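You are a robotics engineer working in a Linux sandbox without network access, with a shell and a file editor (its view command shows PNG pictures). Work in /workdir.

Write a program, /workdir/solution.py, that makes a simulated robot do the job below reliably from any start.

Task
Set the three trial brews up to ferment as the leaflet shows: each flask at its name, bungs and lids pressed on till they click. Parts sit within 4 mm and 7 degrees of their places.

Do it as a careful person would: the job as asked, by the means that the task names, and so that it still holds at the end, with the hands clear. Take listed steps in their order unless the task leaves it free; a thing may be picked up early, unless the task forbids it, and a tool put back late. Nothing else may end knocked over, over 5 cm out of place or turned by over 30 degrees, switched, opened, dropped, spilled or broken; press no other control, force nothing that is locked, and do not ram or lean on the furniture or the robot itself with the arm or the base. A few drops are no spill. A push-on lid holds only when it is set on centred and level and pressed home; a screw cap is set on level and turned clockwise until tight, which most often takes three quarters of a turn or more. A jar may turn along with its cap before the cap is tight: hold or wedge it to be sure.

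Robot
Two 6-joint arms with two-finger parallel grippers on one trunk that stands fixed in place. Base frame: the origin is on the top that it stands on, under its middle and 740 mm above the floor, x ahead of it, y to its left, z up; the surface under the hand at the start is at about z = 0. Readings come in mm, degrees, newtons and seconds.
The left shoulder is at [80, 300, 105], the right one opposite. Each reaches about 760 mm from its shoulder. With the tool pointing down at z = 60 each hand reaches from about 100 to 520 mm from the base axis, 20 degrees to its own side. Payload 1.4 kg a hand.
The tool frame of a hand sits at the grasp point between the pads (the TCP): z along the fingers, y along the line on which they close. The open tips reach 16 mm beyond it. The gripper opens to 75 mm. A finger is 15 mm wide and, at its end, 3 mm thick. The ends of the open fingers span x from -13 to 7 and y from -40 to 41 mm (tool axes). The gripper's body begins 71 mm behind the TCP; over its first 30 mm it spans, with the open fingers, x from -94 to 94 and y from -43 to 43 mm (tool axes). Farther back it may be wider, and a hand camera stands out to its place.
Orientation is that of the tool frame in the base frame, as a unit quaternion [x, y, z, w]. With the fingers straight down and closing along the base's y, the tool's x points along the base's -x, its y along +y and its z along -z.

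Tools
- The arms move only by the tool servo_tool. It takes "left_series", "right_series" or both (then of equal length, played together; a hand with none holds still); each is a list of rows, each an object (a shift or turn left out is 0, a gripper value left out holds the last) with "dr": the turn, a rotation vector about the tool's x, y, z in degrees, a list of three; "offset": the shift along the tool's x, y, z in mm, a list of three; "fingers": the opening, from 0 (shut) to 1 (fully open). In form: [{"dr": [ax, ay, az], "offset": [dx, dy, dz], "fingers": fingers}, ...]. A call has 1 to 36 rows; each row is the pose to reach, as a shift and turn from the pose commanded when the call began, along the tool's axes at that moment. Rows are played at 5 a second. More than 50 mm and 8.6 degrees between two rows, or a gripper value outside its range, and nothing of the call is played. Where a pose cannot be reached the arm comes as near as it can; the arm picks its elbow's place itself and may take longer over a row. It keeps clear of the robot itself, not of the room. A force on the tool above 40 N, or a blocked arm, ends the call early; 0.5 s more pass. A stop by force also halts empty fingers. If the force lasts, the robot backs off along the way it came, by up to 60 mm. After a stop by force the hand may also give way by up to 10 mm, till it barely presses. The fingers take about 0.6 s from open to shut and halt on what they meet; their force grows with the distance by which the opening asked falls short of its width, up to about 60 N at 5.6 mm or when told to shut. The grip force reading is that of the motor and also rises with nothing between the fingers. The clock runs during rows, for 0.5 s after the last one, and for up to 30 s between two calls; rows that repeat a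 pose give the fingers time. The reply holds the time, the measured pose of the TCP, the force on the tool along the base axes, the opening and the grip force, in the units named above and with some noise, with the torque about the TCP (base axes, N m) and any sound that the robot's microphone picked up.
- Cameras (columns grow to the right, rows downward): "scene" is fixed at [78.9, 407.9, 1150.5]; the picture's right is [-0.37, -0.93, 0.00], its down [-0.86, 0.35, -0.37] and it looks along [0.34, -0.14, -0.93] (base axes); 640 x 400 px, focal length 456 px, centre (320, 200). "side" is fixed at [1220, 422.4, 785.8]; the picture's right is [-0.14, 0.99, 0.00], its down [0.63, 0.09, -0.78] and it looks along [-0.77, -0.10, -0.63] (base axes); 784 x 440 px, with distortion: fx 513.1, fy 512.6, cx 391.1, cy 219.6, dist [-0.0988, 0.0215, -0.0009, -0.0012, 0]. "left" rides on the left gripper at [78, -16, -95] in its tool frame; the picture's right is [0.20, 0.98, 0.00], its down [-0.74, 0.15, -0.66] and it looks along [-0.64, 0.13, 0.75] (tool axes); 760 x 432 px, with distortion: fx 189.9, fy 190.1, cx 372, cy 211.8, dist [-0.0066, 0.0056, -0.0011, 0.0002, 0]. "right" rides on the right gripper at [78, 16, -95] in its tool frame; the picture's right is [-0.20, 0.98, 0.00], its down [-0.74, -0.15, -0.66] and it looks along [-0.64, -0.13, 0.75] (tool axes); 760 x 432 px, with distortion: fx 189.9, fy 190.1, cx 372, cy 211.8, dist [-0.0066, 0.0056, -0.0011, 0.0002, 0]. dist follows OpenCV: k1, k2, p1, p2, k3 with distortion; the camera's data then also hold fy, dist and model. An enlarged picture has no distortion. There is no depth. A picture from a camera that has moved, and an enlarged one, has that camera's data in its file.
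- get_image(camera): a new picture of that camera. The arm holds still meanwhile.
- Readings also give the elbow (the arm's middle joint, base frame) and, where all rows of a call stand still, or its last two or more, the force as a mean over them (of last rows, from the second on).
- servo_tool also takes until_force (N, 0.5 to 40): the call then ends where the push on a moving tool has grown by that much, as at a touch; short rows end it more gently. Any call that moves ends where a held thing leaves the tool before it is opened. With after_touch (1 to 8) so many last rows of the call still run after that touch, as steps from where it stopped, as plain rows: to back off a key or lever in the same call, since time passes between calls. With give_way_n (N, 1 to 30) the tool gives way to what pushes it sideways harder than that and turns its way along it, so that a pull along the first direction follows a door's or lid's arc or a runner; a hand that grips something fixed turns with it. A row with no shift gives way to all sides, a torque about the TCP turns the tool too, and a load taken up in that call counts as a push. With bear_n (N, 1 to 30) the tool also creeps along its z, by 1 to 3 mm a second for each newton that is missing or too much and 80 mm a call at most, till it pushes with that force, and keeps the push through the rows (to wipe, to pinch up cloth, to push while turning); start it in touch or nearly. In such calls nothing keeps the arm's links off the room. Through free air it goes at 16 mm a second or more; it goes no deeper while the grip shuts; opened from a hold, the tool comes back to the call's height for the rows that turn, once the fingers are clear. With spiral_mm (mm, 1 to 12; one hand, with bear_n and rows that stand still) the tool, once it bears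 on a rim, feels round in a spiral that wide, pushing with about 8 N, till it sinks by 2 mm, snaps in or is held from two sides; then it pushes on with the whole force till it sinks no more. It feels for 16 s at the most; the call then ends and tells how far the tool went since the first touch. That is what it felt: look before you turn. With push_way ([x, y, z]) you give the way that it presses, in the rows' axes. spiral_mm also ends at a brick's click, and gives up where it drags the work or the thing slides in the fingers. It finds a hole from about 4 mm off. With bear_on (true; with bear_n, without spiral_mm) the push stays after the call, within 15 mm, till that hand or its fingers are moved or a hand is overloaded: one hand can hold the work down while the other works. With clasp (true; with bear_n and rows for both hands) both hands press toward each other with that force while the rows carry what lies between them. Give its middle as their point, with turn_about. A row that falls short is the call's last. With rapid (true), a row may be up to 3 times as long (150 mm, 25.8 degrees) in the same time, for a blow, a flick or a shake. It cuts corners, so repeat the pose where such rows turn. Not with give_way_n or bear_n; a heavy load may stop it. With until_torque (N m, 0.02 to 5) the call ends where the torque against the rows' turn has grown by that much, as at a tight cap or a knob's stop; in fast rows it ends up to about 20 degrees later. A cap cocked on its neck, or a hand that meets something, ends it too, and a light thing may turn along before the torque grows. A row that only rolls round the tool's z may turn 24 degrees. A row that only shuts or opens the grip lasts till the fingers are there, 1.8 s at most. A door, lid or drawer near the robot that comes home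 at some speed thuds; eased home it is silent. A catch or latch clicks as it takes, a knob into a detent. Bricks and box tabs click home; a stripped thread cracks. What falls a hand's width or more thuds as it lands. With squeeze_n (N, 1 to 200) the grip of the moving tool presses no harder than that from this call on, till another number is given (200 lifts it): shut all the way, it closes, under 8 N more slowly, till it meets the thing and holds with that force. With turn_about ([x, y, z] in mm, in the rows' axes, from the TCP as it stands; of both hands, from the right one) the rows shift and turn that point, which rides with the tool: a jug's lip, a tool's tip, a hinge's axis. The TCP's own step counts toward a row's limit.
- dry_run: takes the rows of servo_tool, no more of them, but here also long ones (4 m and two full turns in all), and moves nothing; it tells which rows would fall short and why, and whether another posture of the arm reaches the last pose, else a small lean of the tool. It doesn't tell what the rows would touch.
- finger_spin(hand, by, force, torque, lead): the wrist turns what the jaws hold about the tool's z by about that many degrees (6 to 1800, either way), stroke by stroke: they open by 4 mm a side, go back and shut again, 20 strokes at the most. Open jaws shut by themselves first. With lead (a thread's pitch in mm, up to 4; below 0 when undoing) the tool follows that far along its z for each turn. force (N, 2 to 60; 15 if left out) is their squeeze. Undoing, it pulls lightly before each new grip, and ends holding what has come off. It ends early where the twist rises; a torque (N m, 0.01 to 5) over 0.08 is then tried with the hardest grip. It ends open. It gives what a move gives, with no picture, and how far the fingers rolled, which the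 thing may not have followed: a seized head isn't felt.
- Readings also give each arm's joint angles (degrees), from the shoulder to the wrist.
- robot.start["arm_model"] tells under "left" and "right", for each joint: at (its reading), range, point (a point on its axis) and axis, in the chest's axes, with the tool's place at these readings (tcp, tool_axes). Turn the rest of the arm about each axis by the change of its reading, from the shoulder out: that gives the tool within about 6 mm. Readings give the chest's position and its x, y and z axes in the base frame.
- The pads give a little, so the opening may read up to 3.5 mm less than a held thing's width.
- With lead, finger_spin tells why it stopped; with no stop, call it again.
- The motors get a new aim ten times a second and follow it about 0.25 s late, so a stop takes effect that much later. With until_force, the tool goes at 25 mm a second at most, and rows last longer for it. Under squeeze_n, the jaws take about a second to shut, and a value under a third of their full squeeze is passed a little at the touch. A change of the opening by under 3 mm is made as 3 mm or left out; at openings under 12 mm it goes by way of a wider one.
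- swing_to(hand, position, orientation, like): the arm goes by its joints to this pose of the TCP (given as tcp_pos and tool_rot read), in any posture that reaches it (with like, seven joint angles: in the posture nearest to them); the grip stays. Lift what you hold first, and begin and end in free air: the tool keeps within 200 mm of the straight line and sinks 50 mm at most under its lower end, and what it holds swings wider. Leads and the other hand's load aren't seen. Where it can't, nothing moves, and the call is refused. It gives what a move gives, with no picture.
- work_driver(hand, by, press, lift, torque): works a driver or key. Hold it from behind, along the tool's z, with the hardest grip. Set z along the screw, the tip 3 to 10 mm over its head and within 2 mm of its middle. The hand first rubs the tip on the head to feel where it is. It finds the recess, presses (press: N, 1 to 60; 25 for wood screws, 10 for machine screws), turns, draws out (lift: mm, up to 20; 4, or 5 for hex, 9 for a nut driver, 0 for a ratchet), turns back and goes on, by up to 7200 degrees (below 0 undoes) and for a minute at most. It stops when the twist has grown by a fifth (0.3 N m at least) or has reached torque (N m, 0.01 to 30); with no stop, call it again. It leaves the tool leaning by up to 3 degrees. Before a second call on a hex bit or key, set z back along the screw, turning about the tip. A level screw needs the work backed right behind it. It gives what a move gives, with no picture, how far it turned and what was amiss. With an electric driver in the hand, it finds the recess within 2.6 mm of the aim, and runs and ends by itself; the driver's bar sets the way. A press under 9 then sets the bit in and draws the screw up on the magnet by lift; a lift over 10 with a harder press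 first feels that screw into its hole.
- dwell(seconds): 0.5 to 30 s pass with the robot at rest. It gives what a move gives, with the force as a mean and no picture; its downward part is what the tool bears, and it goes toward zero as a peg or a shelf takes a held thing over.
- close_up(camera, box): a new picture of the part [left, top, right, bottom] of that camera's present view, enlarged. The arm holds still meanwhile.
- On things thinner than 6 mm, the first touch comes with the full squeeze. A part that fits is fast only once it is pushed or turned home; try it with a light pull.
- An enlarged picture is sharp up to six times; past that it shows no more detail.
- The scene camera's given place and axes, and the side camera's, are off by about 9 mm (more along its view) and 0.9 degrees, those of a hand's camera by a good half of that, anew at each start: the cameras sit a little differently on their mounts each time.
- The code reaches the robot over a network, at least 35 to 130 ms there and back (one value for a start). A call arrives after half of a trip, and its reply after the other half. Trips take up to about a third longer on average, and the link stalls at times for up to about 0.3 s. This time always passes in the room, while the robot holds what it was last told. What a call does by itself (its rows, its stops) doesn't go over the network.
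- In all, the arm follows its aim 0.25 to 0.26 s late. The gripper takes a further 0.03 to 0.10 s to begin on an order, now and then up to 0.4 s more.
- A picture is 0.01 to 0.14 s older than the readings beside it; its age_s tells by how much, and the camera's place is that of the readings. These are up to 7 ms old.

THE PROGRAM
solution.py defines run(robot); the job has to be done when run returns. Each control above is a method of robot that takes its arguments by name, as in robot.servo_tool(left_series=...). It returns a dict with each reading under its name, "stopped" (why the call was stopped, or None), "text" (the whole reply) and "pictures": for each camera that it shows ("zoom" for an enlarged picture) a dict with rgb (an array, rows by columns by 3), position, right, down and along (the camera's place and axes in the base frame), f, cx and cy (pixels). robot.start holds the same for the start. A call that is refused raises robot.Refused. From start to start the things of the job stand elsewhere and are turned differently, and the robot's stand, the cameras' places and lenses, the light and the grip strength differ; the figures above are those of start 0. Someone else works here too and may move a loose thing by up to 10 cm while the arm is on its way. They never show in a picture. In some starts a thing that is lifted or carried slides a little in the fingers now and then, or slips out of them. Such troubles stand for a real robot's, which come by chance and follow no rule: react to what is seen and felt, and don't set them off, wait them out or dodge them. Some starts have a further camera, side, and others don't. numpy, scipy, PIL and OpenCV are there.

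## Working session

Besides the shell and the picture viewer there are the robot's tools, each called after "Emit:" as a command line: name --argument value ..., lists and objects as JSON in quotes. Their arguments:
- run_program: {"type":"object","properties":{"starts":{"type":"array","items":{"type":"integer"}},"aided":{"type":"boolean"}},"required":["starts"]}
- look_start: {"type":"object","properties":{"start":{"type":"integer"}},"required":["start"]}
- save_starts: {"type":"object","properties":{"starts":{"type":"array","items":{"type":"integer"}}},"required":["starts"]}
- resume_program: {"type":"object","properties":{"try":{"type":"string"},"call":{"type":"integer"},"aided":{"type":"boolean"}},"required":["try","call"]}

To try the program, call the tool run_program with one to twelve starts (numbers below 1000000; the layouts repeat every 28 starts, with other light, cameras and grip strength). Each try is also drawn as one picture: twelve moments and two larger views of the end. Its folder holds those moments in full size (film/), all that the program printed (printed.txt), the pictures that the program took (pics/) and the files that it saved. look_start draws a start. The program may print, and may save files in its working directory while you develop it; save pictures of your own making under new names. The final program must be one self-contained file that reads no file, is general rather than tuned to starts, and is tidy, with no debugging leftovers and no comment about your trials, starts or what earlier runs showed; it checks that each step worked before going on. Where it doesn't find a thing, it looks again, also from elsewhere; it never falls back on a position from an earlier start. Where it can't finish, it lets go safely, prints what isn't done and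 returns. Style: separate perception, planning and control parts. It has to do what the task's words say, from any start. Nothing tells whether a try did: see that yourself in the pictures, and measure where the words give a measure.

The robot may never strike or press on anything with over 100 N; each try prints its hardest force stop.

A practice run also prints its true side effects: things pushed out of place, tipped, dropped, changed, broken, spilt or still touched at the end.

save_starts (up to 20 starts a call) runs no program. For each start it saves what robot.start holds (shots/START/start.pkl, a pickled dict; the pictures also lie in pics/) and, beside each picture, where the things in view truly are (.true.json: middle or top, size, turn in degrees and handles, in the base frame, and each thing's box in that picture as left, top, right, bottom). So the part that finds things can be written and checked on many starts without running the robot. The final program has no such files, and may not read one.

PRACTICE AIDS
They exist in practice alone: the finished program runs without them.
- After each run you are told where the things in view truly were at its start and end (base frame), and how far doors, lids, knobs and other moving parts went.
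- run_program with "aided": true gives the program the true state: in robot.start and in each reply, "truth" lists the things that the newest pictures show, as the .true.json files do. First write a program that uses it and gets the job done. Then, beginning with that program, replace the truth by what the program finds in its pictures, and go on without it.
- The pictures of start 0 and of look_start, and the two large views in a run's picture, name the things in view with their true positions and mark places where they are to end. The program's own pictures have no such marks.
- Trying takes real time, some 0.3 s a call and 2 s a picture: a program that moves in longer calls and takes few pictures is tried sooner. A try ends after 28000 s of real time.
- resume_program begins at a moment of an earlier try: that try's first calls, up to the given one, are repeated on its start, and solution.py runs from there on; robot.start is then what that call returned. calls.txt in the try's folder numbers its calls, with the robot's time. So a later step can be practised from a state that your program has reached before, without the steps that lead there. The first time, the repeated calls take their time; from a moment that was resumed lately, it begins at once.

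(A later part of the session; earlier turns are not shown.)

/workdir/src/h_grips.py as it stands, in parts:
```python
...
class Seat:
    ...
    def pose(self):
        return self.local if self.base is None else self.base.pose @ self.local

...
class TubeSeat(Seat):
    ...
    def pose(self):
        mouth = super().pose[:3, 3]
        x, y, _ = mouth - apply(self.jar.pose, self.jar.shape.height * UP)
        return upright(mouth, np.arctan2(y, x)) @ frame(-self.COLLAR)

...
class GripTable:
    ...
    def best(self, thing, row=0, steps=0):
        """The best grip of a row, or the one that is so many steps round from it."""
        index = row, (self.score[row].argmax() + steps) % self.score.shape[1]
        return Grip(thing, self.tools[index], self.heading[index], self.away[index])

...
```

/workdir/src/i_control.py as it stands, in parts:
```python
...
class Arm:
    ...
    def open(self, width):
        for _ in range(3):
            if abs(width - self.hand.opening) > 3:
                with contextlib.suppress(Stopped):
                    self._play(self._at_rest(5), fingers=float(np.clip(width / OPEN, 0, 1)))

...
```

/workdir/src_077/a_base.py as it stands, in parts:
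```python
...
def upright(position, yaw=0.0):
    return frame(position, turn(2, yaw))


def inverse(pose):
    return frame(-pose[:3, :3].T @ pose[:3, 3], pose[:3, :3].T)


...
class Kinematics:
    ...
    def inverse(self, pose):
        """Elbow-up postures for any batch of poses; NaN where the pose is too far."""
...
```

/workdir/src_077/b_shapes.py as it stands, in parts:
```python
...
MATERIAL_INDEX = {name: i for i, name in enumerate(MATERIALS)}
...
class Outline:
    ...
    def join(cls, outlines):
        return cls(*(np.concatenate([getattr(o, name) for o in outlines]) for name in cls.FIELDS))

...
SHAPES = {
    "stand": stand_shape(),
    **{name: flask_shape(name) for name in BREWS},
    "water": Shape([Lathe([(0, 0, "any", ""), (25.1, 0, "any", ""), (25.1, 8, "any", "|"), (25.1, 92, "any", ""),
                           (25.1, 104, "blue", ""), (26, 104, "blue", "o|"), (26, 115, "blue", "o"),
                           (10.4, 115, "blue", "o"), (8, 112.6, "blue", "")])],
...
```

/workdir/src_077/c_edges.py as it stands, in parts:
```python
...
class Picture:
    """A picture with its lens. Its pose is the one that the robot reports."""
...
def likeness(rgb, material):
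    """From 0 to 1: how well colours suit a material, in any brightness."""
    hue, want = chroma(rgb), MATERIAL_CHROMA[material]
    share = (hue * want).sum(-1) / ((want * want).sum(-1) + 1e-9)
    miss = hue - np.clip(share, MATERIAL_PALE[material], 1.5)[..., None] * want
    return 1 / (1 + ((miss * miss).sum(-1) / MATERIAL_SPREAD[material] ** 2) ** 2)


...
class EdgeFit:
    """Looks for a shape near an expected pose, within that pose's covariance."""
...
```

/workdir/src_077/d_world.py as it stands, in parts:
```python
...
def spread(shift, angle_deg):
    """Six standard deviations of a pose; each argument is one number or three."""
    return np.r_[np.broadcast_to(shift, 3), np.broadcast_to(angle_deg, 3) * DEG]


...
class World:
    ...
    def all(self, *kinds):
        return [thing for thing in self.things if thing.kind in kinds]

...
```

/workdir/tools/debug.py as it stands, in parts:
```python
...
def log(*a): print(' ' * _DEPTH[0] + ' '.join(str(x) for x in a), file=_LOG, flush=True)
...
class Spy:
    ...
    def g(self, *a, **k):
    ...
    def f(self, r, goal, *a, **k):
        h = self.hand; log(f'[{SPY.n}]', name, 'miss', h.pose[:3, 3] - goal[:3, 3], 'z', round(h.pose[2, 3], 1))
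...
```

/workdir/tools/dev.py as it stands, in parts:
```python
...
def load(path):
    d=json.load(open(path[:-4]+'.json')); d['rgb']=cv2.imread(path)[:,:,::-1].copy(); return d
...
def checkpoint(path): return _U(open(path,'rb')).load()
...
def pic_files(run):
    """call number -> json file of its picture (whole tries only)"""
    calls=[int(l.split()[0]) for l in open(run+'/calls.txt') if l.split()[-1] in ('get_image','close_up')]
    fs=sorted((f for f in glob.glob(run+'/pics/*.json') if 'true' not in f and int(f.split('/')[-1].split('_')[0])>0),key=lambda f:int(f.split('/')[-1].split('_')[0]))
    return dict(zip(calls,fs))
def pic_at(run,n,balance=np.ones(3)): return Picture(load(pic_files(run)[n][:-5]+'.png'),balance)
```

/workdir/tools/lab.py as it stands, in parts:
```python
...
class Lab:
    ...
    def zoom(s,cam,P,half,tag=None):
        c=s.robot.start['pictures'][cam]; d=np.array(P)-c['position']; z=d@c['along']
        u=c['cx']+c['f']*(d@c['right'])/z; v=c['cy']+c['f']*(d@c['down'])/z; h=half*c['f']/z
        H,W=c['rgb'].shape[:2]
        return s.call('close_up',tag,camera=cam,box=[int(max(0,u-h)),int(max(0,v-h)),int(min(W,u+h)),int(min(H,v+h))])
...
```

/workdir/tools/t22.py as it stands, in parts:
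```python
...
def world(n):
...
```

View /tmp/g.png

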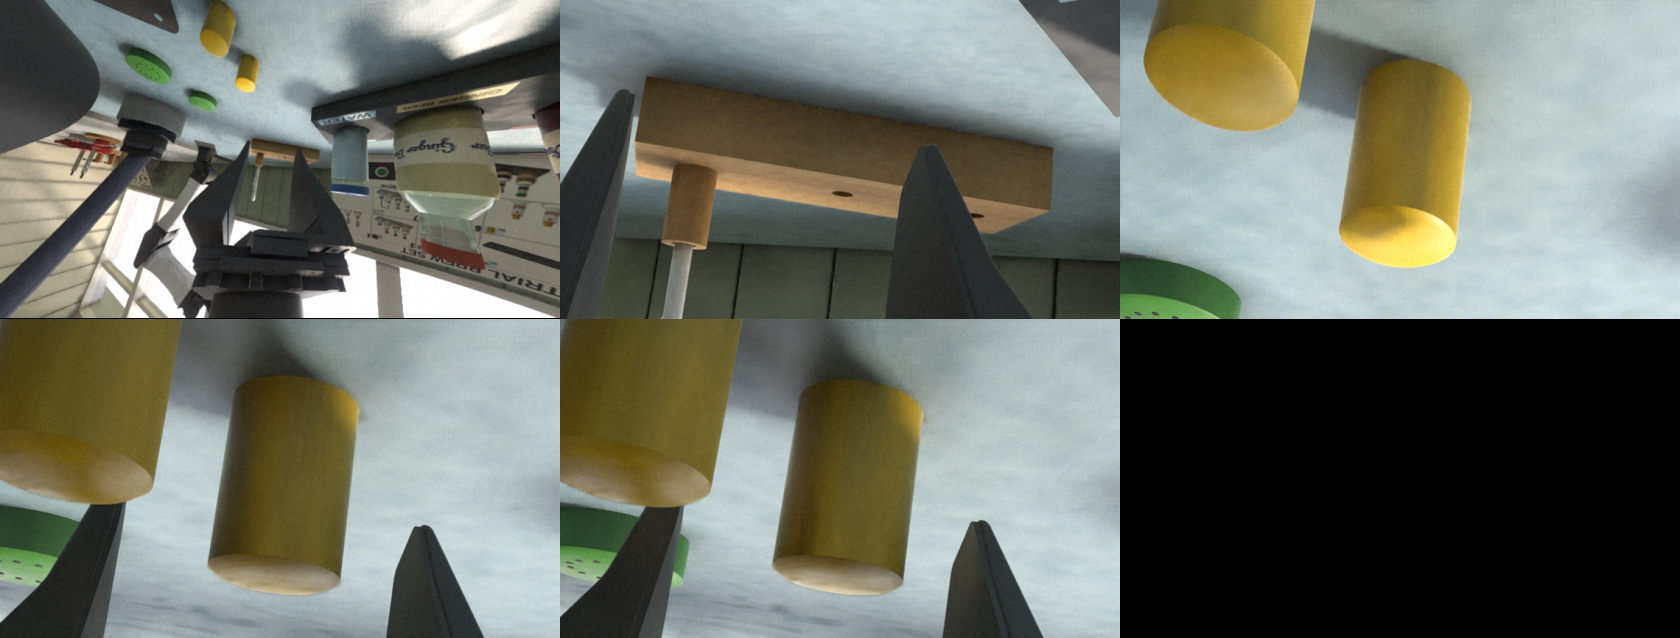

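```bash
cd /workdir; cat src/c_edges.py; sed -n 1,34p src/b_shapes.py; sed -n 310,320p src/b_shapes.py
```

```text
# ======================================================================================
# PERCEPTION: fitting a shape's edges to a picture
# ======================================================================================

class Picture:
    """A picture with its lens. Its pose is the one that the robot reports."""

    def __init__(self, data, balance=np.ones(3)):
        self.rgb = np.asarray(data["rgb"], np.float32) * np.float32(balance)
        self.size = np.array(self.rgb.shape[1::-1])
        self.focal = np.array([data["f"], data.get("fy", data["f"])], float)
        self.centre = np.array([data["cx"], data["cy"]], float) - 0.5
        self.distortion = data.get("dist")
        axes = np.array([data["right"], data["down"], data["along"]], float).T
        self.pose = frame(data["position"], Rotation.from_matrix(axes).as_matrix())

    def project(self, points):
        """Pixels of points given in the camera's axes."""
        depth = np.maximum(points[..., 2], 1.0)
        x, y = np.clip(points[..., 0] / depth, -4, 4), np.clip(points[..., 1] / depth, -4, 4)
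        if self.distortion is not None:
            k1, k2, p1, p2, k3 = self.distortion
            r = np.minimum(x * x + y * y, 6.0)
            gain = 1 + r * (k1 + r * (k2 + r * k3))
            x, y = (x * gain + 2 * p1 * x * y + p2 * (r + 2 * x * x),
                    y * gain + 2 * p2 * x * y + p1 * (r + 2 * y * y))
        return np.stack([x, y], -1) * self.focal + self.centre

    def contains(self, points, border=3):
        pixels = self.project(points)
        return (points[..., 2] > 15) & (pixels > border).all(-1) & (pixels < self.size - 1 - border).all(-1)

    def colours(self, pixels, image=None):
        flat = np.float32(pixels).reshape(-1, pixels.shape[-2], 2)
        image = self.rgb if image is None else image
        rows = [cv2.remap(image, flat[i:i + 30000], None, cv2.INTER_LINEAR, borderMode=cv2.BORDER_REPLICATE)
                for i in range(0, len(flat), 30000)]
        return np.concatenate(rows).reshape(pixels.shape[:-1] + image.shape[2:])


def chroma(rgb):
    red, green, blue = rgb[..., 0], rgb[..., 1], rgb[..., 2]
    return np.stack([red - green, (red + green) / 2 - blue], -1) / (red + green + blue + 20)[..., None]


MATERIAL_CHROMA = chroma(np.array([m[0] for m in MATERIALS.values()], float))
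MATERIAL_SPREAD, MATERIAL_PALE = np.array([m[1:] for m in MATERIALS.values()]).T


def likeness(rgb, material):
    """From 0 to 1: how well colours suit a material, in any brightness."""
    hue, want = chroma(rgb), MATERIAL_CHROMA[material]
    share = (hue * want).sum(-1) / ((want * want).sum(-1) + 1e-9)
    miss = hue - np.clip(share, MATERIAL_PALE[material], 1.5)[..., None] * want
    return 1 / (1 + ((miss * miss).sum(-1) / MATERIAL_SPREAD[material] ** 2) ** 2)


class Profiles:
    """The edges that a picture has across each sample of an outline, and how the pose moves them."""

    def __init__(self, picture, outline, pose, spread, widest):
        """pose: the thing in the camera's axes; spread: a root of that pose's covariance."""
        points = apply(pose, outline.points)
        pixels = picture.project(points)
        slopes = np.stack([picture.project(points + 0.05 * axis) - pixels for axis in pose[:3, :3].T], -1) / 0.05
        tangents = unit(np.einsum("nij,nj->ni", slopes, outline.tangents))
        normals = tangents[:, ::-1] * (-1, 1)
        normals *= np.where(np.einsum("ni,nij,nj->n", normals, slopes, outline.inward) < 0, -1, 1)[:, None]
        shifts = np.einsum("ni,nij->nj", normals, slopes)
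        self.pixels, self.normals = pixels, normals
        self.jacobian = np.c_[shifts, np.cross(outline.points, shifts)]
        self.scale = np.median(np.linalg.norm(slopes, 2, axis=(1, 2)))       # pixels per mm
        self.sigma = np.linalg.norm(self.jacobian @ spread, axis=1)
        self.reach = int(np.clip(3.3 * np.percentile(self.sigma, 85) + 5, 6, widest))
        self.grain = float(np.clip(0.22 * self.scale, 0.7, 1.6))
        self._find_edges(picture, outline, tangents)

    def _find_edges(self, picture, outline, tangents):
        gap = int(round(2.2 * self.grain))
        steps = np.arange(-self.reach - gap, self.reach + gap + 1.0)
        lines = self.pixels[:, None] + steps[:, None] * self.normals[:, None]
        beside = np.linspace(-1, 1, 5) * np.clip(0.7 * self.scale, 1, 4)
        strips = np.mean([picture.colours(lines + b * tangents[:, None]) for b in beside], axis=0)
        slope = np.linalg.norm(gaussian_filter1d(strips, self.grain, axis=1, order=1), axis=2) * 2.5 * self.grain
        smooth = gaussian_filter1d(strips, 0.7 * self.grain, axis=1)
        inner, outer = smooth[:, 2 * gap:], smooth[:, :-2 * gap]
        count = slope.shape[1]
        left, middle, right = (slope[:, gap + k:count - gap + k] for k in (-1, 0, 1))
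        peak = (middle > left) & (middle >= right) & (middle > 3)
        self.offsets = steps[gap:-gap] + np.where(peak, (left - right) / (2 * (left - 2 * middle + right) - 1e-6), 0)
        own, other = outline.inner[:, None], outline.outer[:, None]
        suits = likeness(inner, own) * np.where(other == ANY, 1, 0.2 + 0.8 * likeness(outer, other))
        stands_out = np.where((other == ANY) & (MATERIAL_PALE[own] > 0.4) & (own != ANY),
                              1 - 0.75 * likeness(outer, own), 1)
        contrast = middle ** 2 / (middle ** 2 + np.where(own == ANY, 9.0, 12.0) ** 2)
        inside = ((lines[:, gap:-gap] > gap) & (lines[:, gap:-gap] < picture.size - 1 - gap)).all(-1)
        self.strength = peak * inside * contrast * suits * stands_out

    def scores(self, moves, width):
        """How well each row of edge shifts meets edges, judged at a width in pixels."""
        heat = np.zeros_like(self.strength)
        for k in range(-int(2.5 * width), int(2.5 * width) + 1):
            heat = np.maximum(heat, np.roll(self.strength, k, axis=1) * np.exp(-0.5 * (k / width) ** 2))
        heat[:, [0, -1]] = 0
        columns = np.clip(np.rint(moves).astype(int) + self.reach, 0, 2 * self.reach)
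        return np.log(0.15 + heat)[np.arange(len(heat)), columns].mean(1)

    def nearest(self, moves, width):
        """The best edge near each shifted sample: its offset and its weight."""
        weights = self.strength * np.exp(-0.5 * ((self.offsets - moves[:, None]) / width) ** 2)
        rows, best = np.arange(len(moves)), weights.argmax(1)
        return self.offsets[rows, best], weights[rows, best]


class Sighting:
    """A thing's pose in a camera's axes as the picture alone has it: pose, twist and information."""

    def __init__(self, pose, twist, information, quality, count):
        self.pose, self.twist, self.information = pose, twist, information
        self.quality, self.count = quality, count


class EdgeFit:
    """Looks for a shape near an expected pose, within that pose's covariance."""

    EVIDENCE = 40.0      # how many independent edge samples a thing is worth
    FEWEST = 14

    def __init__(self, picture, shape, expected, covariance, hidden, rng):
        """hidden(points) tells which points, in the camera's axes, lie behind something else."""
        self.picture, self.shape, self.expected, self.hidden, self.rng = picture, shape, expected, hidden, rng
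        values, vectors = np.linalg.eigh(covariance)
        self.spread = vectors * np.sqrt(np.maximum(values, 1e-12))

    def pose_at(self, guess):
        return self.expected @ twist_to_frame(self.spread @ guess)

    def profiles(self, guess, widest):
        pose = self.pose_at(guess)
        outline = self.shape.outline(inverse(pose)[:3, 3])
        outline = outline.pick(outline.seen & self.picture.contains(apply(pose, outline.points)))
        if len(outline.points) >= self.FEWEST:
            outline = outline.pick(~self.hidden(apply(pose, outline.points)))
        if len(outline.points) < self.FEWEST:
            return None
        return Profiles(self.picture, outline, pose, self.spread, widest)

    def search(self, profiles):
        """A few distinct guesses at which many edges meet."""
        effect = profiles.jacobian @ self.spread
        guesses = np.vstack([np.zeros(6), 1.3 * self.rng.standard_normal((3000, 6))])
        width = max(0.3 * np.median(profiles.sigma), profiles.grain)
        gram = effect.T @ effect / len(effect)
        while True:
            scores = self.EVIDENCE * profiles.scores(guesses @ effect.T, width) - 0.5 * (guesses ** 2).sum(1)
            leaders = self._distinct(guesses[np.argsort(-scores)[:300]], effect, width, 12)
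            if width <= profiles.grain:
                return self._distinct(leaders, effect, 3 * width, 4)
            scatter = np.linalg.cholesky(np.linalg.inv(3 * gram / width ** 2 + 3 * np.eye(6)))
            guesses = np.repeat(leaders, 120, axis=0)
            guesses = np.vstack([leaders, guesses + self.rng.standard_normal(guesses.shape) @ scatter.T])
            width = max(0.6 * width, profiles.grain)

    @staticmethod
    def _distinct(guesses, effect, apart, most):
        moves, kept = guesses @ effect.T, []
        free = np.ones(len(guesses), bool)
        while free.any() and len(kept) < most:
            kept.append(int(np.argmax(free)))
            free &= np.sqrt(((moves - moves[kept[-1]]) ** 2).mean(1)) > apart
        return guesses[kept]

    def refine(self, guess):
        """Pulls a guess onto the edges near it; gives its score and the sighting."""
        for widths in ((4, 3, 2), (2, 1.5, 1.2, 1.2)):
            profiles = self.profiles(guess, 16)
            if profiles is None:
                return -np.inf, None
            effect, origin = profiles.jacobian @ self.spread, guess
            noise = np.hypot(0.35, 0.12 * profiles.scale)
            for width in widths:
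                offsets, found = profiles.nearest(effect @ (guess - origin), width * profiles.grain)
                weights = found * min(1, self.EVIDENCE / max(found.sum(), 1)) / noise ** 2
                gram = (effect.T * weights) @ effect
                guess = np.linalg.solve(gram + np.eye(6), (effect.T * weights) @ offsets + gram @ origin)
        information = (profiles.jacobian.T * weights) @ profiles.jacobian
        twist = np.linalg.lstsq(information, (profiles.jacobian.T * weights) @ offsets, rcond=1e-9)[0]
        score = self.EVIDENCE * np.log(0.15 + found).mean() - 0.5 * guess @ guess
        return score, Sighting(self.pose_at(origin), twist, information, found.mean(), len(found))

    def best(self):
        profiles = self.profiles(np.zeros(6), 150)
        if profiles is None:
            return None
        return max((self.refine(guess) for guess in self.search(profiles)), key=lambda fit: fit[0])[1]


# ======================================================================================
# MODEL: the things
# ======================================================================================

# Colour under neutral light, how far its hue may stray, and the least share of its saturation.
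MATERIALS = {
    "any": ((128, 128, 128), 9.0, 1.0),
    "sheen": ((128, 128, 128), 9.0, 1.0),
    "table": ((135, 160, 178), 0.035, 0.3),
    "red": ((165, 62, 44), 0.06, 0.6),
    "yellow": ((210, 178, 42), 0.06, 0.45),
    "green": ((66, 138, 66), 0.06, 0.45),
    "blue": ((70, 108, 185), 0.05, 0.6),
    "cider": ((195, 128, 30), 0.06, 0.5),
    "plum": ((112, 32, 56), 0.07, 0.45),
    "ginger": ((192, 186, 138), 0.035, 0.5),
    "water": ((160, 192, 215), 0.04, 0.3),
    "paper": ((214, 208, 188), 0.035, 0.2),
    "white": ((179, 187, 191), 0.05, 0.0),
    "wood": ((178, 134, 76), 0.045, 0.6),
    "dark": ((78, 80, 84), 0.05, 0.0),
}
MATERIAL_INDEX = {name: i for i, name in enumerate(MATERIALS)}
ANY, SHEEN = MATERIAL_INDEX["any"], MATERIAL_INDEX["sheen"]


class Outline:
    """Samples of a thing's edges in its own axes.

    Each has a point, a tangent, a direction into the face that is seen beside it, that face's
    material, the material on the other side (ANY for the background) and whether it is seen.
    """

    FIELDS = ("points", "tangents", "inward", "inner", "outer", "seen")
                   [round_hull([(26, 0), (26, 115)])]),
    "bung": Shape([Lathe([(0, 0, "red", ""), (11.8, 0, "red", "o|"), (13.8, 7.5, "red", "|"), (13.8, 16, "red", ""),
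                          (19, 16, "red", "o|"), (19, 28, "red", "o"), (6.6, 28, "red", "o"), (5.2, 26.6, "red", "")],
                         step=2.5)],
                  [round_hull([(12, 0), (14, 16)]), round_hull([(19, 16), (19, 28)])]),
    "float": Shape([Lathe([(0, 0, "yellow", ""), (10.5, 0, "yellow", "o|"), (10.5, 29, "yellow", "o"),
                           (0, 30.2, "yellow", "")], step=2.0)],
                   [round_hull([(10.5, 0), (10.5, 30)])]),
    "lid": Shape([Lathe([(0, 0, "green", ""), (21.3, 0, "green", "o|"), (21.3, 11.5, "green", "o"),
                         (0, 11.5, "green", "")], step=2.5)],
                 [round_hull([(21.3, 0), (21.3, 11.5)])]),
```

```bash
cd /workdir; cat > /tmp/v.py <<'E'
exec(open('tools/dev.py').read())
run='runs/077_start102'; job=checkpoint(run+'/ck_654.pkl'); cam=job.eyes.cameras['left']; print(cam.balance)
pic=pic_at(run,670,cam.balance); print(pic.size,pic.focal)
# rows across the float
for y in (120,220,300):
    row=pic.rgb[y]; xs=range(255,500,6)
    print(y,[(x,tuple(int(v) for v in row[x]),round(float(likeness(row[x],MATERIAL_INDEX['yellow'])),2)) for x in xs][::2])
cv2.imwrite('/tmp/g.png',cv2.resize(np.uint8(np.clip(pic.rgb,0,255))[:,:,::-1],None,fx=1.6,fy=1.6))
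E
python3 /tmp/v.py
```

```text
[0.83 1.   1.16]
[760 434] [1144.2 1144.2]
120 [(255, (119, 151, 184), 0.0), (267, (99, 129, 157), 0.0), (279, (97, 126, 154), 0.0), (291, (95, 121, 150), 0.0), (303, (89, 113, 138), 0.0), (315, (63, 81, 83), 0.01), (327, (46, 49, 33), 0.29), (339, (45, 45, 22), 0.94), (351, (56, 58, 23), 0.62), (363, (58, 56, 15), 0.79), (375, (63, 64, 17), 0.46), (387, (65, 66, 23), 0.64), (399, (65, 64, 27), 0.91), (411, (69, 73, 32), 0.49), (423, (67, 71, 37), 0.64), (435, (68, 71, 34), 0.66), (447, (78, 83, 39), 0.51), (459, (99, 100, 39), 0.7), (471, (126, 127, 54), 0.73), (483, (148, 155, 92), 0.69), (495, (132, 167, 188), 0.0)]
220 [(255, (159, 206, 246), 0.0), (267, (159, 206, 241), 0.0), (279, (163, 211, 246), 0.0), (291, (159, 206, 241), 0.0), (303, (70, 86, 82), 0.01), (315, (52, 58, 48), 0.04), (327, (49, 53, 29), 0.53), (339, (64, 65, 26), 0.68), (351, (71, 70, 24), 0.79), (363, (73, 77, 26), 0.36), (375, (79, 81, 39), 0.73), (387, (73, 77, 41), 0.67), (399, (82, 87, 46), 0.63), (411, (81, 85, 45), 0.7), (423, (82, 85, 44), 0.74), (435, (83, 92, 48), 0.37), (447, (82, 90, 46), 0.41), (459, (83, 92, 51), 0.38), (471, (87, 101, 75), 0.06), (483, (156, 203, 234), 0.0), (495, (156, 203, 234), 0.0)]
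300 [(255, (161, 209, 244), 0.0), (267, (164, 213, 248), 0.0), (279, (160, 207, 243), 0.0), (291, (62, 72, 67), 0.02), (303, (53, 54, 34), 0.64), (315, (47, 47, 18), 0.82), (327, (56, 59, 17), 0.35), (339, (67, 67, 20), 0.63), (351, (69, 71, 22), 0.49), (363, (77, 79, 32), 0.63), (375, (78, 81, 36), 0.6), (387, (79, 84, 41), 0.53), (399, (74, 77, 33), 0.63), (411, (82, 87, 43), 0.56), (423, (81, 90, 40), 0.28), (435, (79, 86, 41), 0.44), (447, (77, 82, 45), 0.63), (459, (73, 82, 48), 0.29), (471, (159, 209, 241), 0.0), (483, (159, 207, 245), 0.0), (495, (155, 202, 238), 0.0)]
```

View /tmp/g.png

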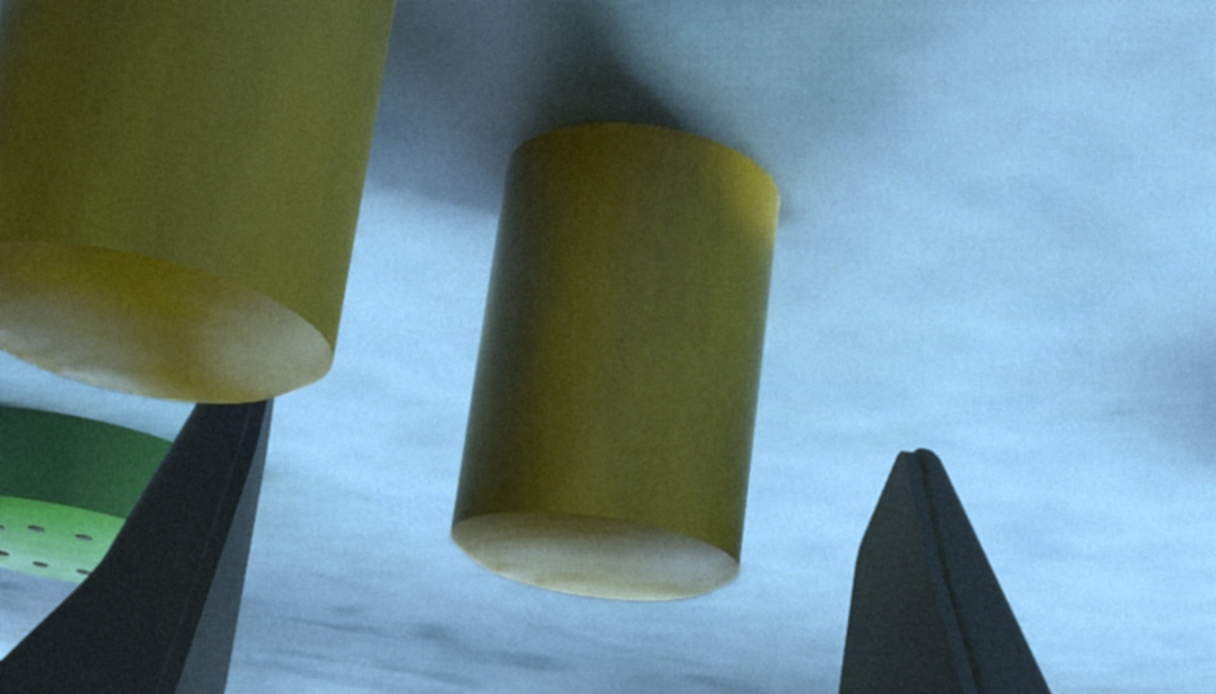

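```bash
cd /workdir; cat > /tmp/v.py <<'E'
exec(open('tools/dev.py').read())
for run in sorted(glob.glob('runs/07[0-9]_start*')):
    cks=sorted(glob.glob(run+'/ck_*.pkl'),key=lambda f:int(f.split('_')[-1][:-4]))
    if not cks: continue
    try: job=checkpoint(cks[0])
    except Exception as e: print(run,'err'); continue
    print(run[5:], ' '.join(f"{n[:2]} {c.balance[0]/c.balance[1]:.2f}/{c.balance[2]/c.balance[1]:.2f}" for n,c in sorted(job.eyes.cameras.items())))
E
python3 /tmp/v.py
```

```text
070_start45 le 0.99/1.08 ri 0.98/1.11 sc 0.97/1.09 si 0.99/1.03
071_start20 le 0.88/1.12 ri 0.96/1.12 sc 0.92/1.12 si 0.90/1.12
071_start4 le 0.98/1.04 ri 1.00/1.08 sc 0.93/1.08 si 0.97/1.08
071_start66 le 0.97/1.05 ri 1.00/1.07 sc 1.01/1.02 si 1.02/1.01
071_start67 le 0.93/1.09 ri 0.84/1.13 sc 0.96/1.07 si 0.93/1.09
071_start69 le 1.00/1.01 ri 0.98/1.10 sc 0.96/1.07 si 0.98/1.05
071_start71 le 0.97/1.11 ri 0.98/1.14 sc 0.94/1.13 si 0.95/1.12
071_start72 le 0.92/1.09 ri 1.00/1.17 sc 0.99/1.05 si 0.98/1.07
071_start78 le 1.00/1.00 ri 1.01/1.13 sc 1.01/1.07 si 1.00/1.07
071_start79 le 0.97/1.05 ri 0.97/1.12 sc 0.93/1.08 si 0.93/1.11
071_start80 le 0.95/1.08 ri 0.94/1.10 sc 0.93/1.07 si 0.91/1.08
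071_start81 le 0.92/1.12 ri 0.92/1.23 sc 0.91/1.14 si 0.93/1.12
071_start82 le 0.99/1.09 ri 0.95/1.12 sc 0.95/1.12 si 0.99/1.11
072_start71 le 0.97/1.11 ri 0.98/1.14 sc 0.94/1.13 si 0.95/1.12
075_start66 le 0.96/1.05 ri 1.00/1.06 sc 1.01/1.02 si 1.02/1.01
075_start84 le 0.98/1.06 ri 0.94/1.08 sc 0.97/1.07 si 0.97/1.06
075_start85 le 0.96/1.07 ri 0.98/1.06 sc 0.97/1.06 si 0.99/1.04
075_start86 le 0.87/1.15 ri 0.98/1.13 sc 0.94/1.10 si 0.91/1.08
075_start87 le 0.96/1.07 ri 0.99/1.06 sc 1.01/1.04 si 0.97/1.05
075_start90 le 0.93/1.07 ri 0.96/1.12 sc 0.94/1.09 si 0.91/1.12
075_start91 le 0.94/1.12 ri 0.98/1.06 sc 0.91/1.10 si 1.02/1.04
075_start92 le 0.98/1.04 ri 0.96/1.13 sc 0.95/1.05 si 0.94/1.08
075_start93 le 0.89/1.15 ri 0.87/1.18 sc 0.96/1.12 si 0.93/1.12
075_start94 le 0.94/1.12 ri 0.95/1.14 sc 0.94/1.13 si 0.90/1.16
075_start96 le 1.06/1.02 ri 1.01/1.06 sc 1.01/1.06 si 1.02/1.02
075_start98 le 0.98/1.10 ri 1.00/1.14 sc 1.03/1.05 si 0.99/1.08
076_start92 le 0.98/1.04 ri 0.96/1.13 sc 0.95/1.05 si 0.94/1.08
077_start101 le 0.96/1.07 ri 1.00/1.09 sc 0.97/1.05 si 0.94/1.12
077_start102 le 0.83/1.16 ri 0.98/1.11 sc 0.95/1.09 si 0.95/1.10
077_start103 le 0.96/1.08 ri 0.95/1.12 sc 0.97/1.08 si 0.98/1.09
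077_start105 le 0.97/1.02 ri 1.00/1.03 sc 1.02/0.99 si 1.00/1.01
077_start106 le 1.00/1.00 ri 0.95/1.08 sc 0.99/1.06 si 0.98/1.05
077_start110 le 0.94/1.06 ri 1.00/1.06 sc 1.00/1.03 si 0.96/1.05
077_start113 le 0.95/1.07 ri 0.94/1.09 sc 0.96/1.06 si 0.95/1.08
077_start27 le 0.95/1.06 ri 0.80/1.25 sc 0.92/1.07 si 0.96/1.06
077_start55 le 0.98/1.06 ri 0.82/1.24 sc 1.14/0.98 si 0.98/1.07
077_start89 le 0.96/1.06 ri 0.98/1.10 sc 0.94/1.06 si 0.93/1.07
077_start95 le 0.97/1.06 ri 0.99/1.02 sc 1.01/1.01 si 0.98/1.04
077_start99 le 0.97/1.09 ri 0.92/1.20 sc 0.98/1.10 si 1.02/1.05
```

```bash
cd /workdir; cat > /tmp/v.py <<'E'
exec(open('tools/dev.py').read())
rows=[]
for run in sorted(glob.glob('runs/07[157]_start*')):
    cks=sorted(glob.glob(run+'/ck_*.pkl'),key=lambda f:int(f.split('_')[-1][:-4]))
    if not cks: continue
    job=checkpoint(cks[0]); B={n:np.log(c.balance[[0,2]]/c.balance[1]) for n,c in job.eyes.cameras.items()}
    med=np.median(list(B.values()),axis=0)
    for n in ('left','right'):
        px=[]
        for f in sorted(glob.glob(f'{run}/pics/*_{n}.png'))[::2]:
            im=cv2.GaussianBlur(cv2.imread(f)[:,:,::-1].astype(np.float32),(0,0),1).reshape(-1,3)+1
            m=(im[:,0]>110)&(im[:,0]<235)&(im[:,1]/im[:,0]>.76)&(im[:,1]/im[:,0]<1)&(im[:,2]/im[:,1]<.36)
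            px.append(im[m])
        px=np.concatenate(px)
        if len(px)>1500: rows.append((run[5:],n,np.median(np.log(px[:,1]/px[:,0])),B[n][0],med[0],B['scene'][0],len(px)))
A=np.array([r[2:6] for r in rows])
for name,est in (('none',0*A[:,1]),('own',A[:,1]),('med',A[:,2]),('scene',A[:,3]),('clip.04',np.clip(A[:,1],A[:,2]-.04,A[:,2]+.04)),('clip.02',np.clip(A[:,1],A[:,2]-.02,A[:,2]+.02)),('half',.5*A[:,1]),('halfclip',.5*np.clip(A[:,1],A[:,2]-.04,A[:,2]+.04))):
    e=A[:,0]-est; print(name,len(e),'mean',e.mean().round(3),'sd',e.std().round(3),'max',np.abs(e-np.median(e)).max().round(3))
print(np.log(178/210))
E
python3 /tmp/v.py
```

```text
none 32 mean -0.196 sd 0.023 max 0.084
own 32 mean -0.148 sd 0.036 max 0.156
med 32 mean -0.158 sd 0.025 max 0.062
scene 32 mean -0.164 sd 0.047 max 0.17
clip.04 32 mean -0.152 sd 0.026 max 0.095
clip.02 32 mean -0.155 sd 0.024 max 0.081
half 32 mean -0.172 sd 0.023 max 0.085
halfclip 32 mean -0.174 sd 0.018 max 0.053
-0.16532398042538354
```

```bash
cd /workdir; cat > /tmp/v.py <<'E'
exec(open('tools/dev.py').read())
run='runs/077_start102'; job=checkpoint(run+'/ck_654.pkl'); cam=job.eyes.cameras['left']
fl=min(job.world.all('float'),key=lambda b:np.linalg.norm(b.pose[:2,3]-(163,191)))
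rng=np.random.default_rng(0)
for n in (667,670,690,709):
    pic=pic_at(run,n,np.array([.97,1,1.05])); exp=inverse(pic.pose)@fl.pose
    f=EdgeFit(pic,SHAPES['float'],exp,np.diag(spread(7,4)**2),lambda p:np.zeros(len(p),bool),rng).best()
    out=[]
    for bal in ((.83,1,1.16),(.92,1,1.13),(.95,1,1.09),(.97,1,1.06),(1,1,1)):
        pic=pic_at(run,n,np.array(bal))
        g=EdgeFit(pic,SHAPES['float'],f.pose,np.diag(spread(.5,.5)**2),lambda p:np.zeros(len(p),bool),rng).best()
        out.append(round(float(g.quality),2))
    print(n,out)
E
python3 /tmp/v.py
```

```text
667 [0.58, 0.71, 0.75, 0.79, 0.83]
670 [0.4, 0.51, 0.54, 0.57, 0.64]
690 [0.42, 0.54, 0.58, 0.61, 0.7]
709 [0.42, 0.58, 0.62, 0.66, 0.72]
```

```bash
cd /workdir; cat > /tmp/v.py <<'E'
exec(open('tools/dev.py').read())
import re,collections
rng=np.random.default_rng(0); R=collections.defaultdict(list)
runs=sorted(glob.glob('runs/07[57]_start*'))[int(sys.argv[1])::2]
for run in runs:
    cks=sorted(glob.glob(run+'/ck_*.pkl'),key=lambda f:int(f.split('_')[-1][:-4]))
    if not cks or not glob.glob(run+'/pics/*zoom.png'): continue
    job=checkpoint(cks[0]); B={n:np.log(c.balance/c.balance[1]) for n,c in job.eyes.cameras.items()}
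    med=np.median(list(B.values()),axis=0); P=pic_files(run); cnt=collections.Counter()
    for l in open(run+'/log.txt'):
        m=re.match(r'\s*\[(\d+)\] (left|right) (bung|float|lid|plum|cider|ginger|water) (\d+)/\d+ at \[([^\]]*)\]',l)
        if not m: continue
        n,side,kind=int(m[1]),m[2],m[3]; p=np.array(m[5].split(),float)
        if abs(p[2])>3 or np.hypot(*p[:2])<130: continue
        cnt[kind]+=1
        if cnt[kind] not in (2,4) : continue
        data=load(P[n][:-5]+'.png'); pic=Picture(data,np.exp(B[side]))
        f=EdgeFit(pic,SHAPES[kind],inverse(pic.pose)@upright(p),np.diag(spread(7,3)**2),lambda p:np.zeros(len(p),bool),rng).best()
        if f is None or f.quality<.3: continue
        c=np.clip(B[side],med-.03,med+.03); out=[]
        for b in (B[side],c,.7*c,.4*c,0*c):
            g=EdgeFit(Picture(data,np.exp(b)),SHAPES[kind],f.pose,np.diag(spread(.4,.4)**2),lambda p:np.zeros(len(p),bool),rng).best()
            out.append(g.quality if g else 0)
        R[kind].append(out)
pickle.dump(dict(R),open(f'/tmp/R{sys.argv[1]}.pkl','wb'))
E
export OMP_NUM_THREADS=1 OPENBLAS_NUM_THREADS=1; (time python3 /tmp/v.py 0 & python3 /tmp/v.py 1; wait) 2>&1 | tail -5; python3 -c "
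import pickle,numpy as np
np.set_printoptions(precision=2,suppress=True)
A=[pickle.load(open(f'/tmp/R{i}.pkl','rb')) for i in (0,1)]
for k in A[0]:
    a=np.array(A[0][k]+A[1].get(k,[])); print(k,len(a),'mean',a.mean(0),'p10',np.percentile(a,10,axis=0),'min',a.min(0))
"
```

```text
real	0m15.263s
user	0m14.317s
sys	0m0.569s
water 29 mean [0.81 0.8  0.8  0.78 0.76] p10 [0.68 0.66 0.66 0.63 0.6 ] min [0.39 0.39 0.4  0.39 0.37]
ginger 27 mean [0.48 0.48 0.49 0.48 0.48] p10 [0.37 0.37 0.37 0.37 0.37] min [0.31 0.36 0.35 0.35 0.34]
cider 23 mean [0.57 0.57 0.57 0.58 0.58] p10 [0.44 0.44 0.45 0.45 0.44] min [0.41 0.4  0.4  0.41 0.41]
float 36 mean [0.76 0.77 0.78 0.8  0.81] p10 [0.59 0.64 0.68 0.7  0.71] min [0.39 0.39 0.41 0.43 0.45]
bung 31 mean [0.82 0.82 0.83 0.83 0.83] p10 [0.77 0.76 0.77 0.78 0.78] min [0.68 0.68 0.68 0.68 0.68]
plum 24 mean [0.5  0.5  0.51 0.51 0.5 ] p10 [0.34 0.35 0.36 0.35 0.35] min [0.29 0.29 0.28 0.31 0.34]
lid 21 mean [0.66 0.66 0.66 0.66 0.64] p10 [0.51 0.5  0.51 0.51 0.49] min [0.35 0.35 0.35 0.36 0.36]
```

```bash
cd /workdir; for r in runs/0[5-7][0-9]_start*; do [ -f $r/log.txt ] || continue; n=$(grep -c -i "left the\|thud" $r/log.txt); if [ $n -gt 0 ]; then echo "$r $(tail -1 $r/printed.txt | cut -c1-24)"; grep -i "left the\|thud" $r/log.txt | cut -c1-150 | head -2; ln=$(grep -n -i -m1 "left the\|thud" $r/log.txt | cut -d: -f1); head -$ln $r/log.txt | grep " take " | tail -1; fi; done; ls -d runs/0[5-7][0-9]_start* | wc -l
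```

```text
runs/058_start28 placed 6 calls 1231 sim 
!! 1228 ['heard: thud']
 [579 t711] take L bung h-0/p40
runs/058_start34 placed 0 calls 505 sim 2
  !! 73 ['stopped in row 9 (left hand): the held thing left the tool; the commanded pose is now the measured one']
  FAIL put stopped in row 9 (left hand): the held thing left the tool; the commanded pose is now the measured one
 [50 t37] take L water h-8/p50
runs/058_start44 placed 12 calls 1480 sim
  !! 633 ['heard: thud']
 [597 t669] take L float h-83/p50
runs/068_start19 placed 14 calls 907 sim 
  !! 189 ['stopped (left hand): the held thing left the tool; the commanded pose is now the measured one']
  FAIL glide stopped (left hand): the held thing left the tool; the commanded pose is now the measured one
 [169 t151] take L plum h36/p85
runs/068_start20 placed 7 calls 763 sim 7
  !! 77 ['stopped in row 7 (left hand): the held thing left the tool; the commanded pose is now the measured one']
  FAIL glide stopped in row 7 (left hand): the held thing left the tool; the commanded pose is now the measured one
 [57 t38] take L water h37/p65
runs/077_start105 placed 14 calls 865 sim 
  !! 184 ['stopped (left hand): the held thing left the tool; the commanded pose is now the measured one']
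  FAIL put stopped (left hand): the held thing left the tool; the commanded pose is now the measured one
 [153 t151] take L plum h5/p70 on stand
runs/077_start106 placed 2 calls 823 sim 4
  !! 194 ['stopped (left hand): the held thing left the tool; the commanded pose is now the measured one']
  FAIL put stopped (left hand): the held thing left the tool; the commanded pose is now the measured one
 [167 t158] take L plum h12/p85 on stand
92
```

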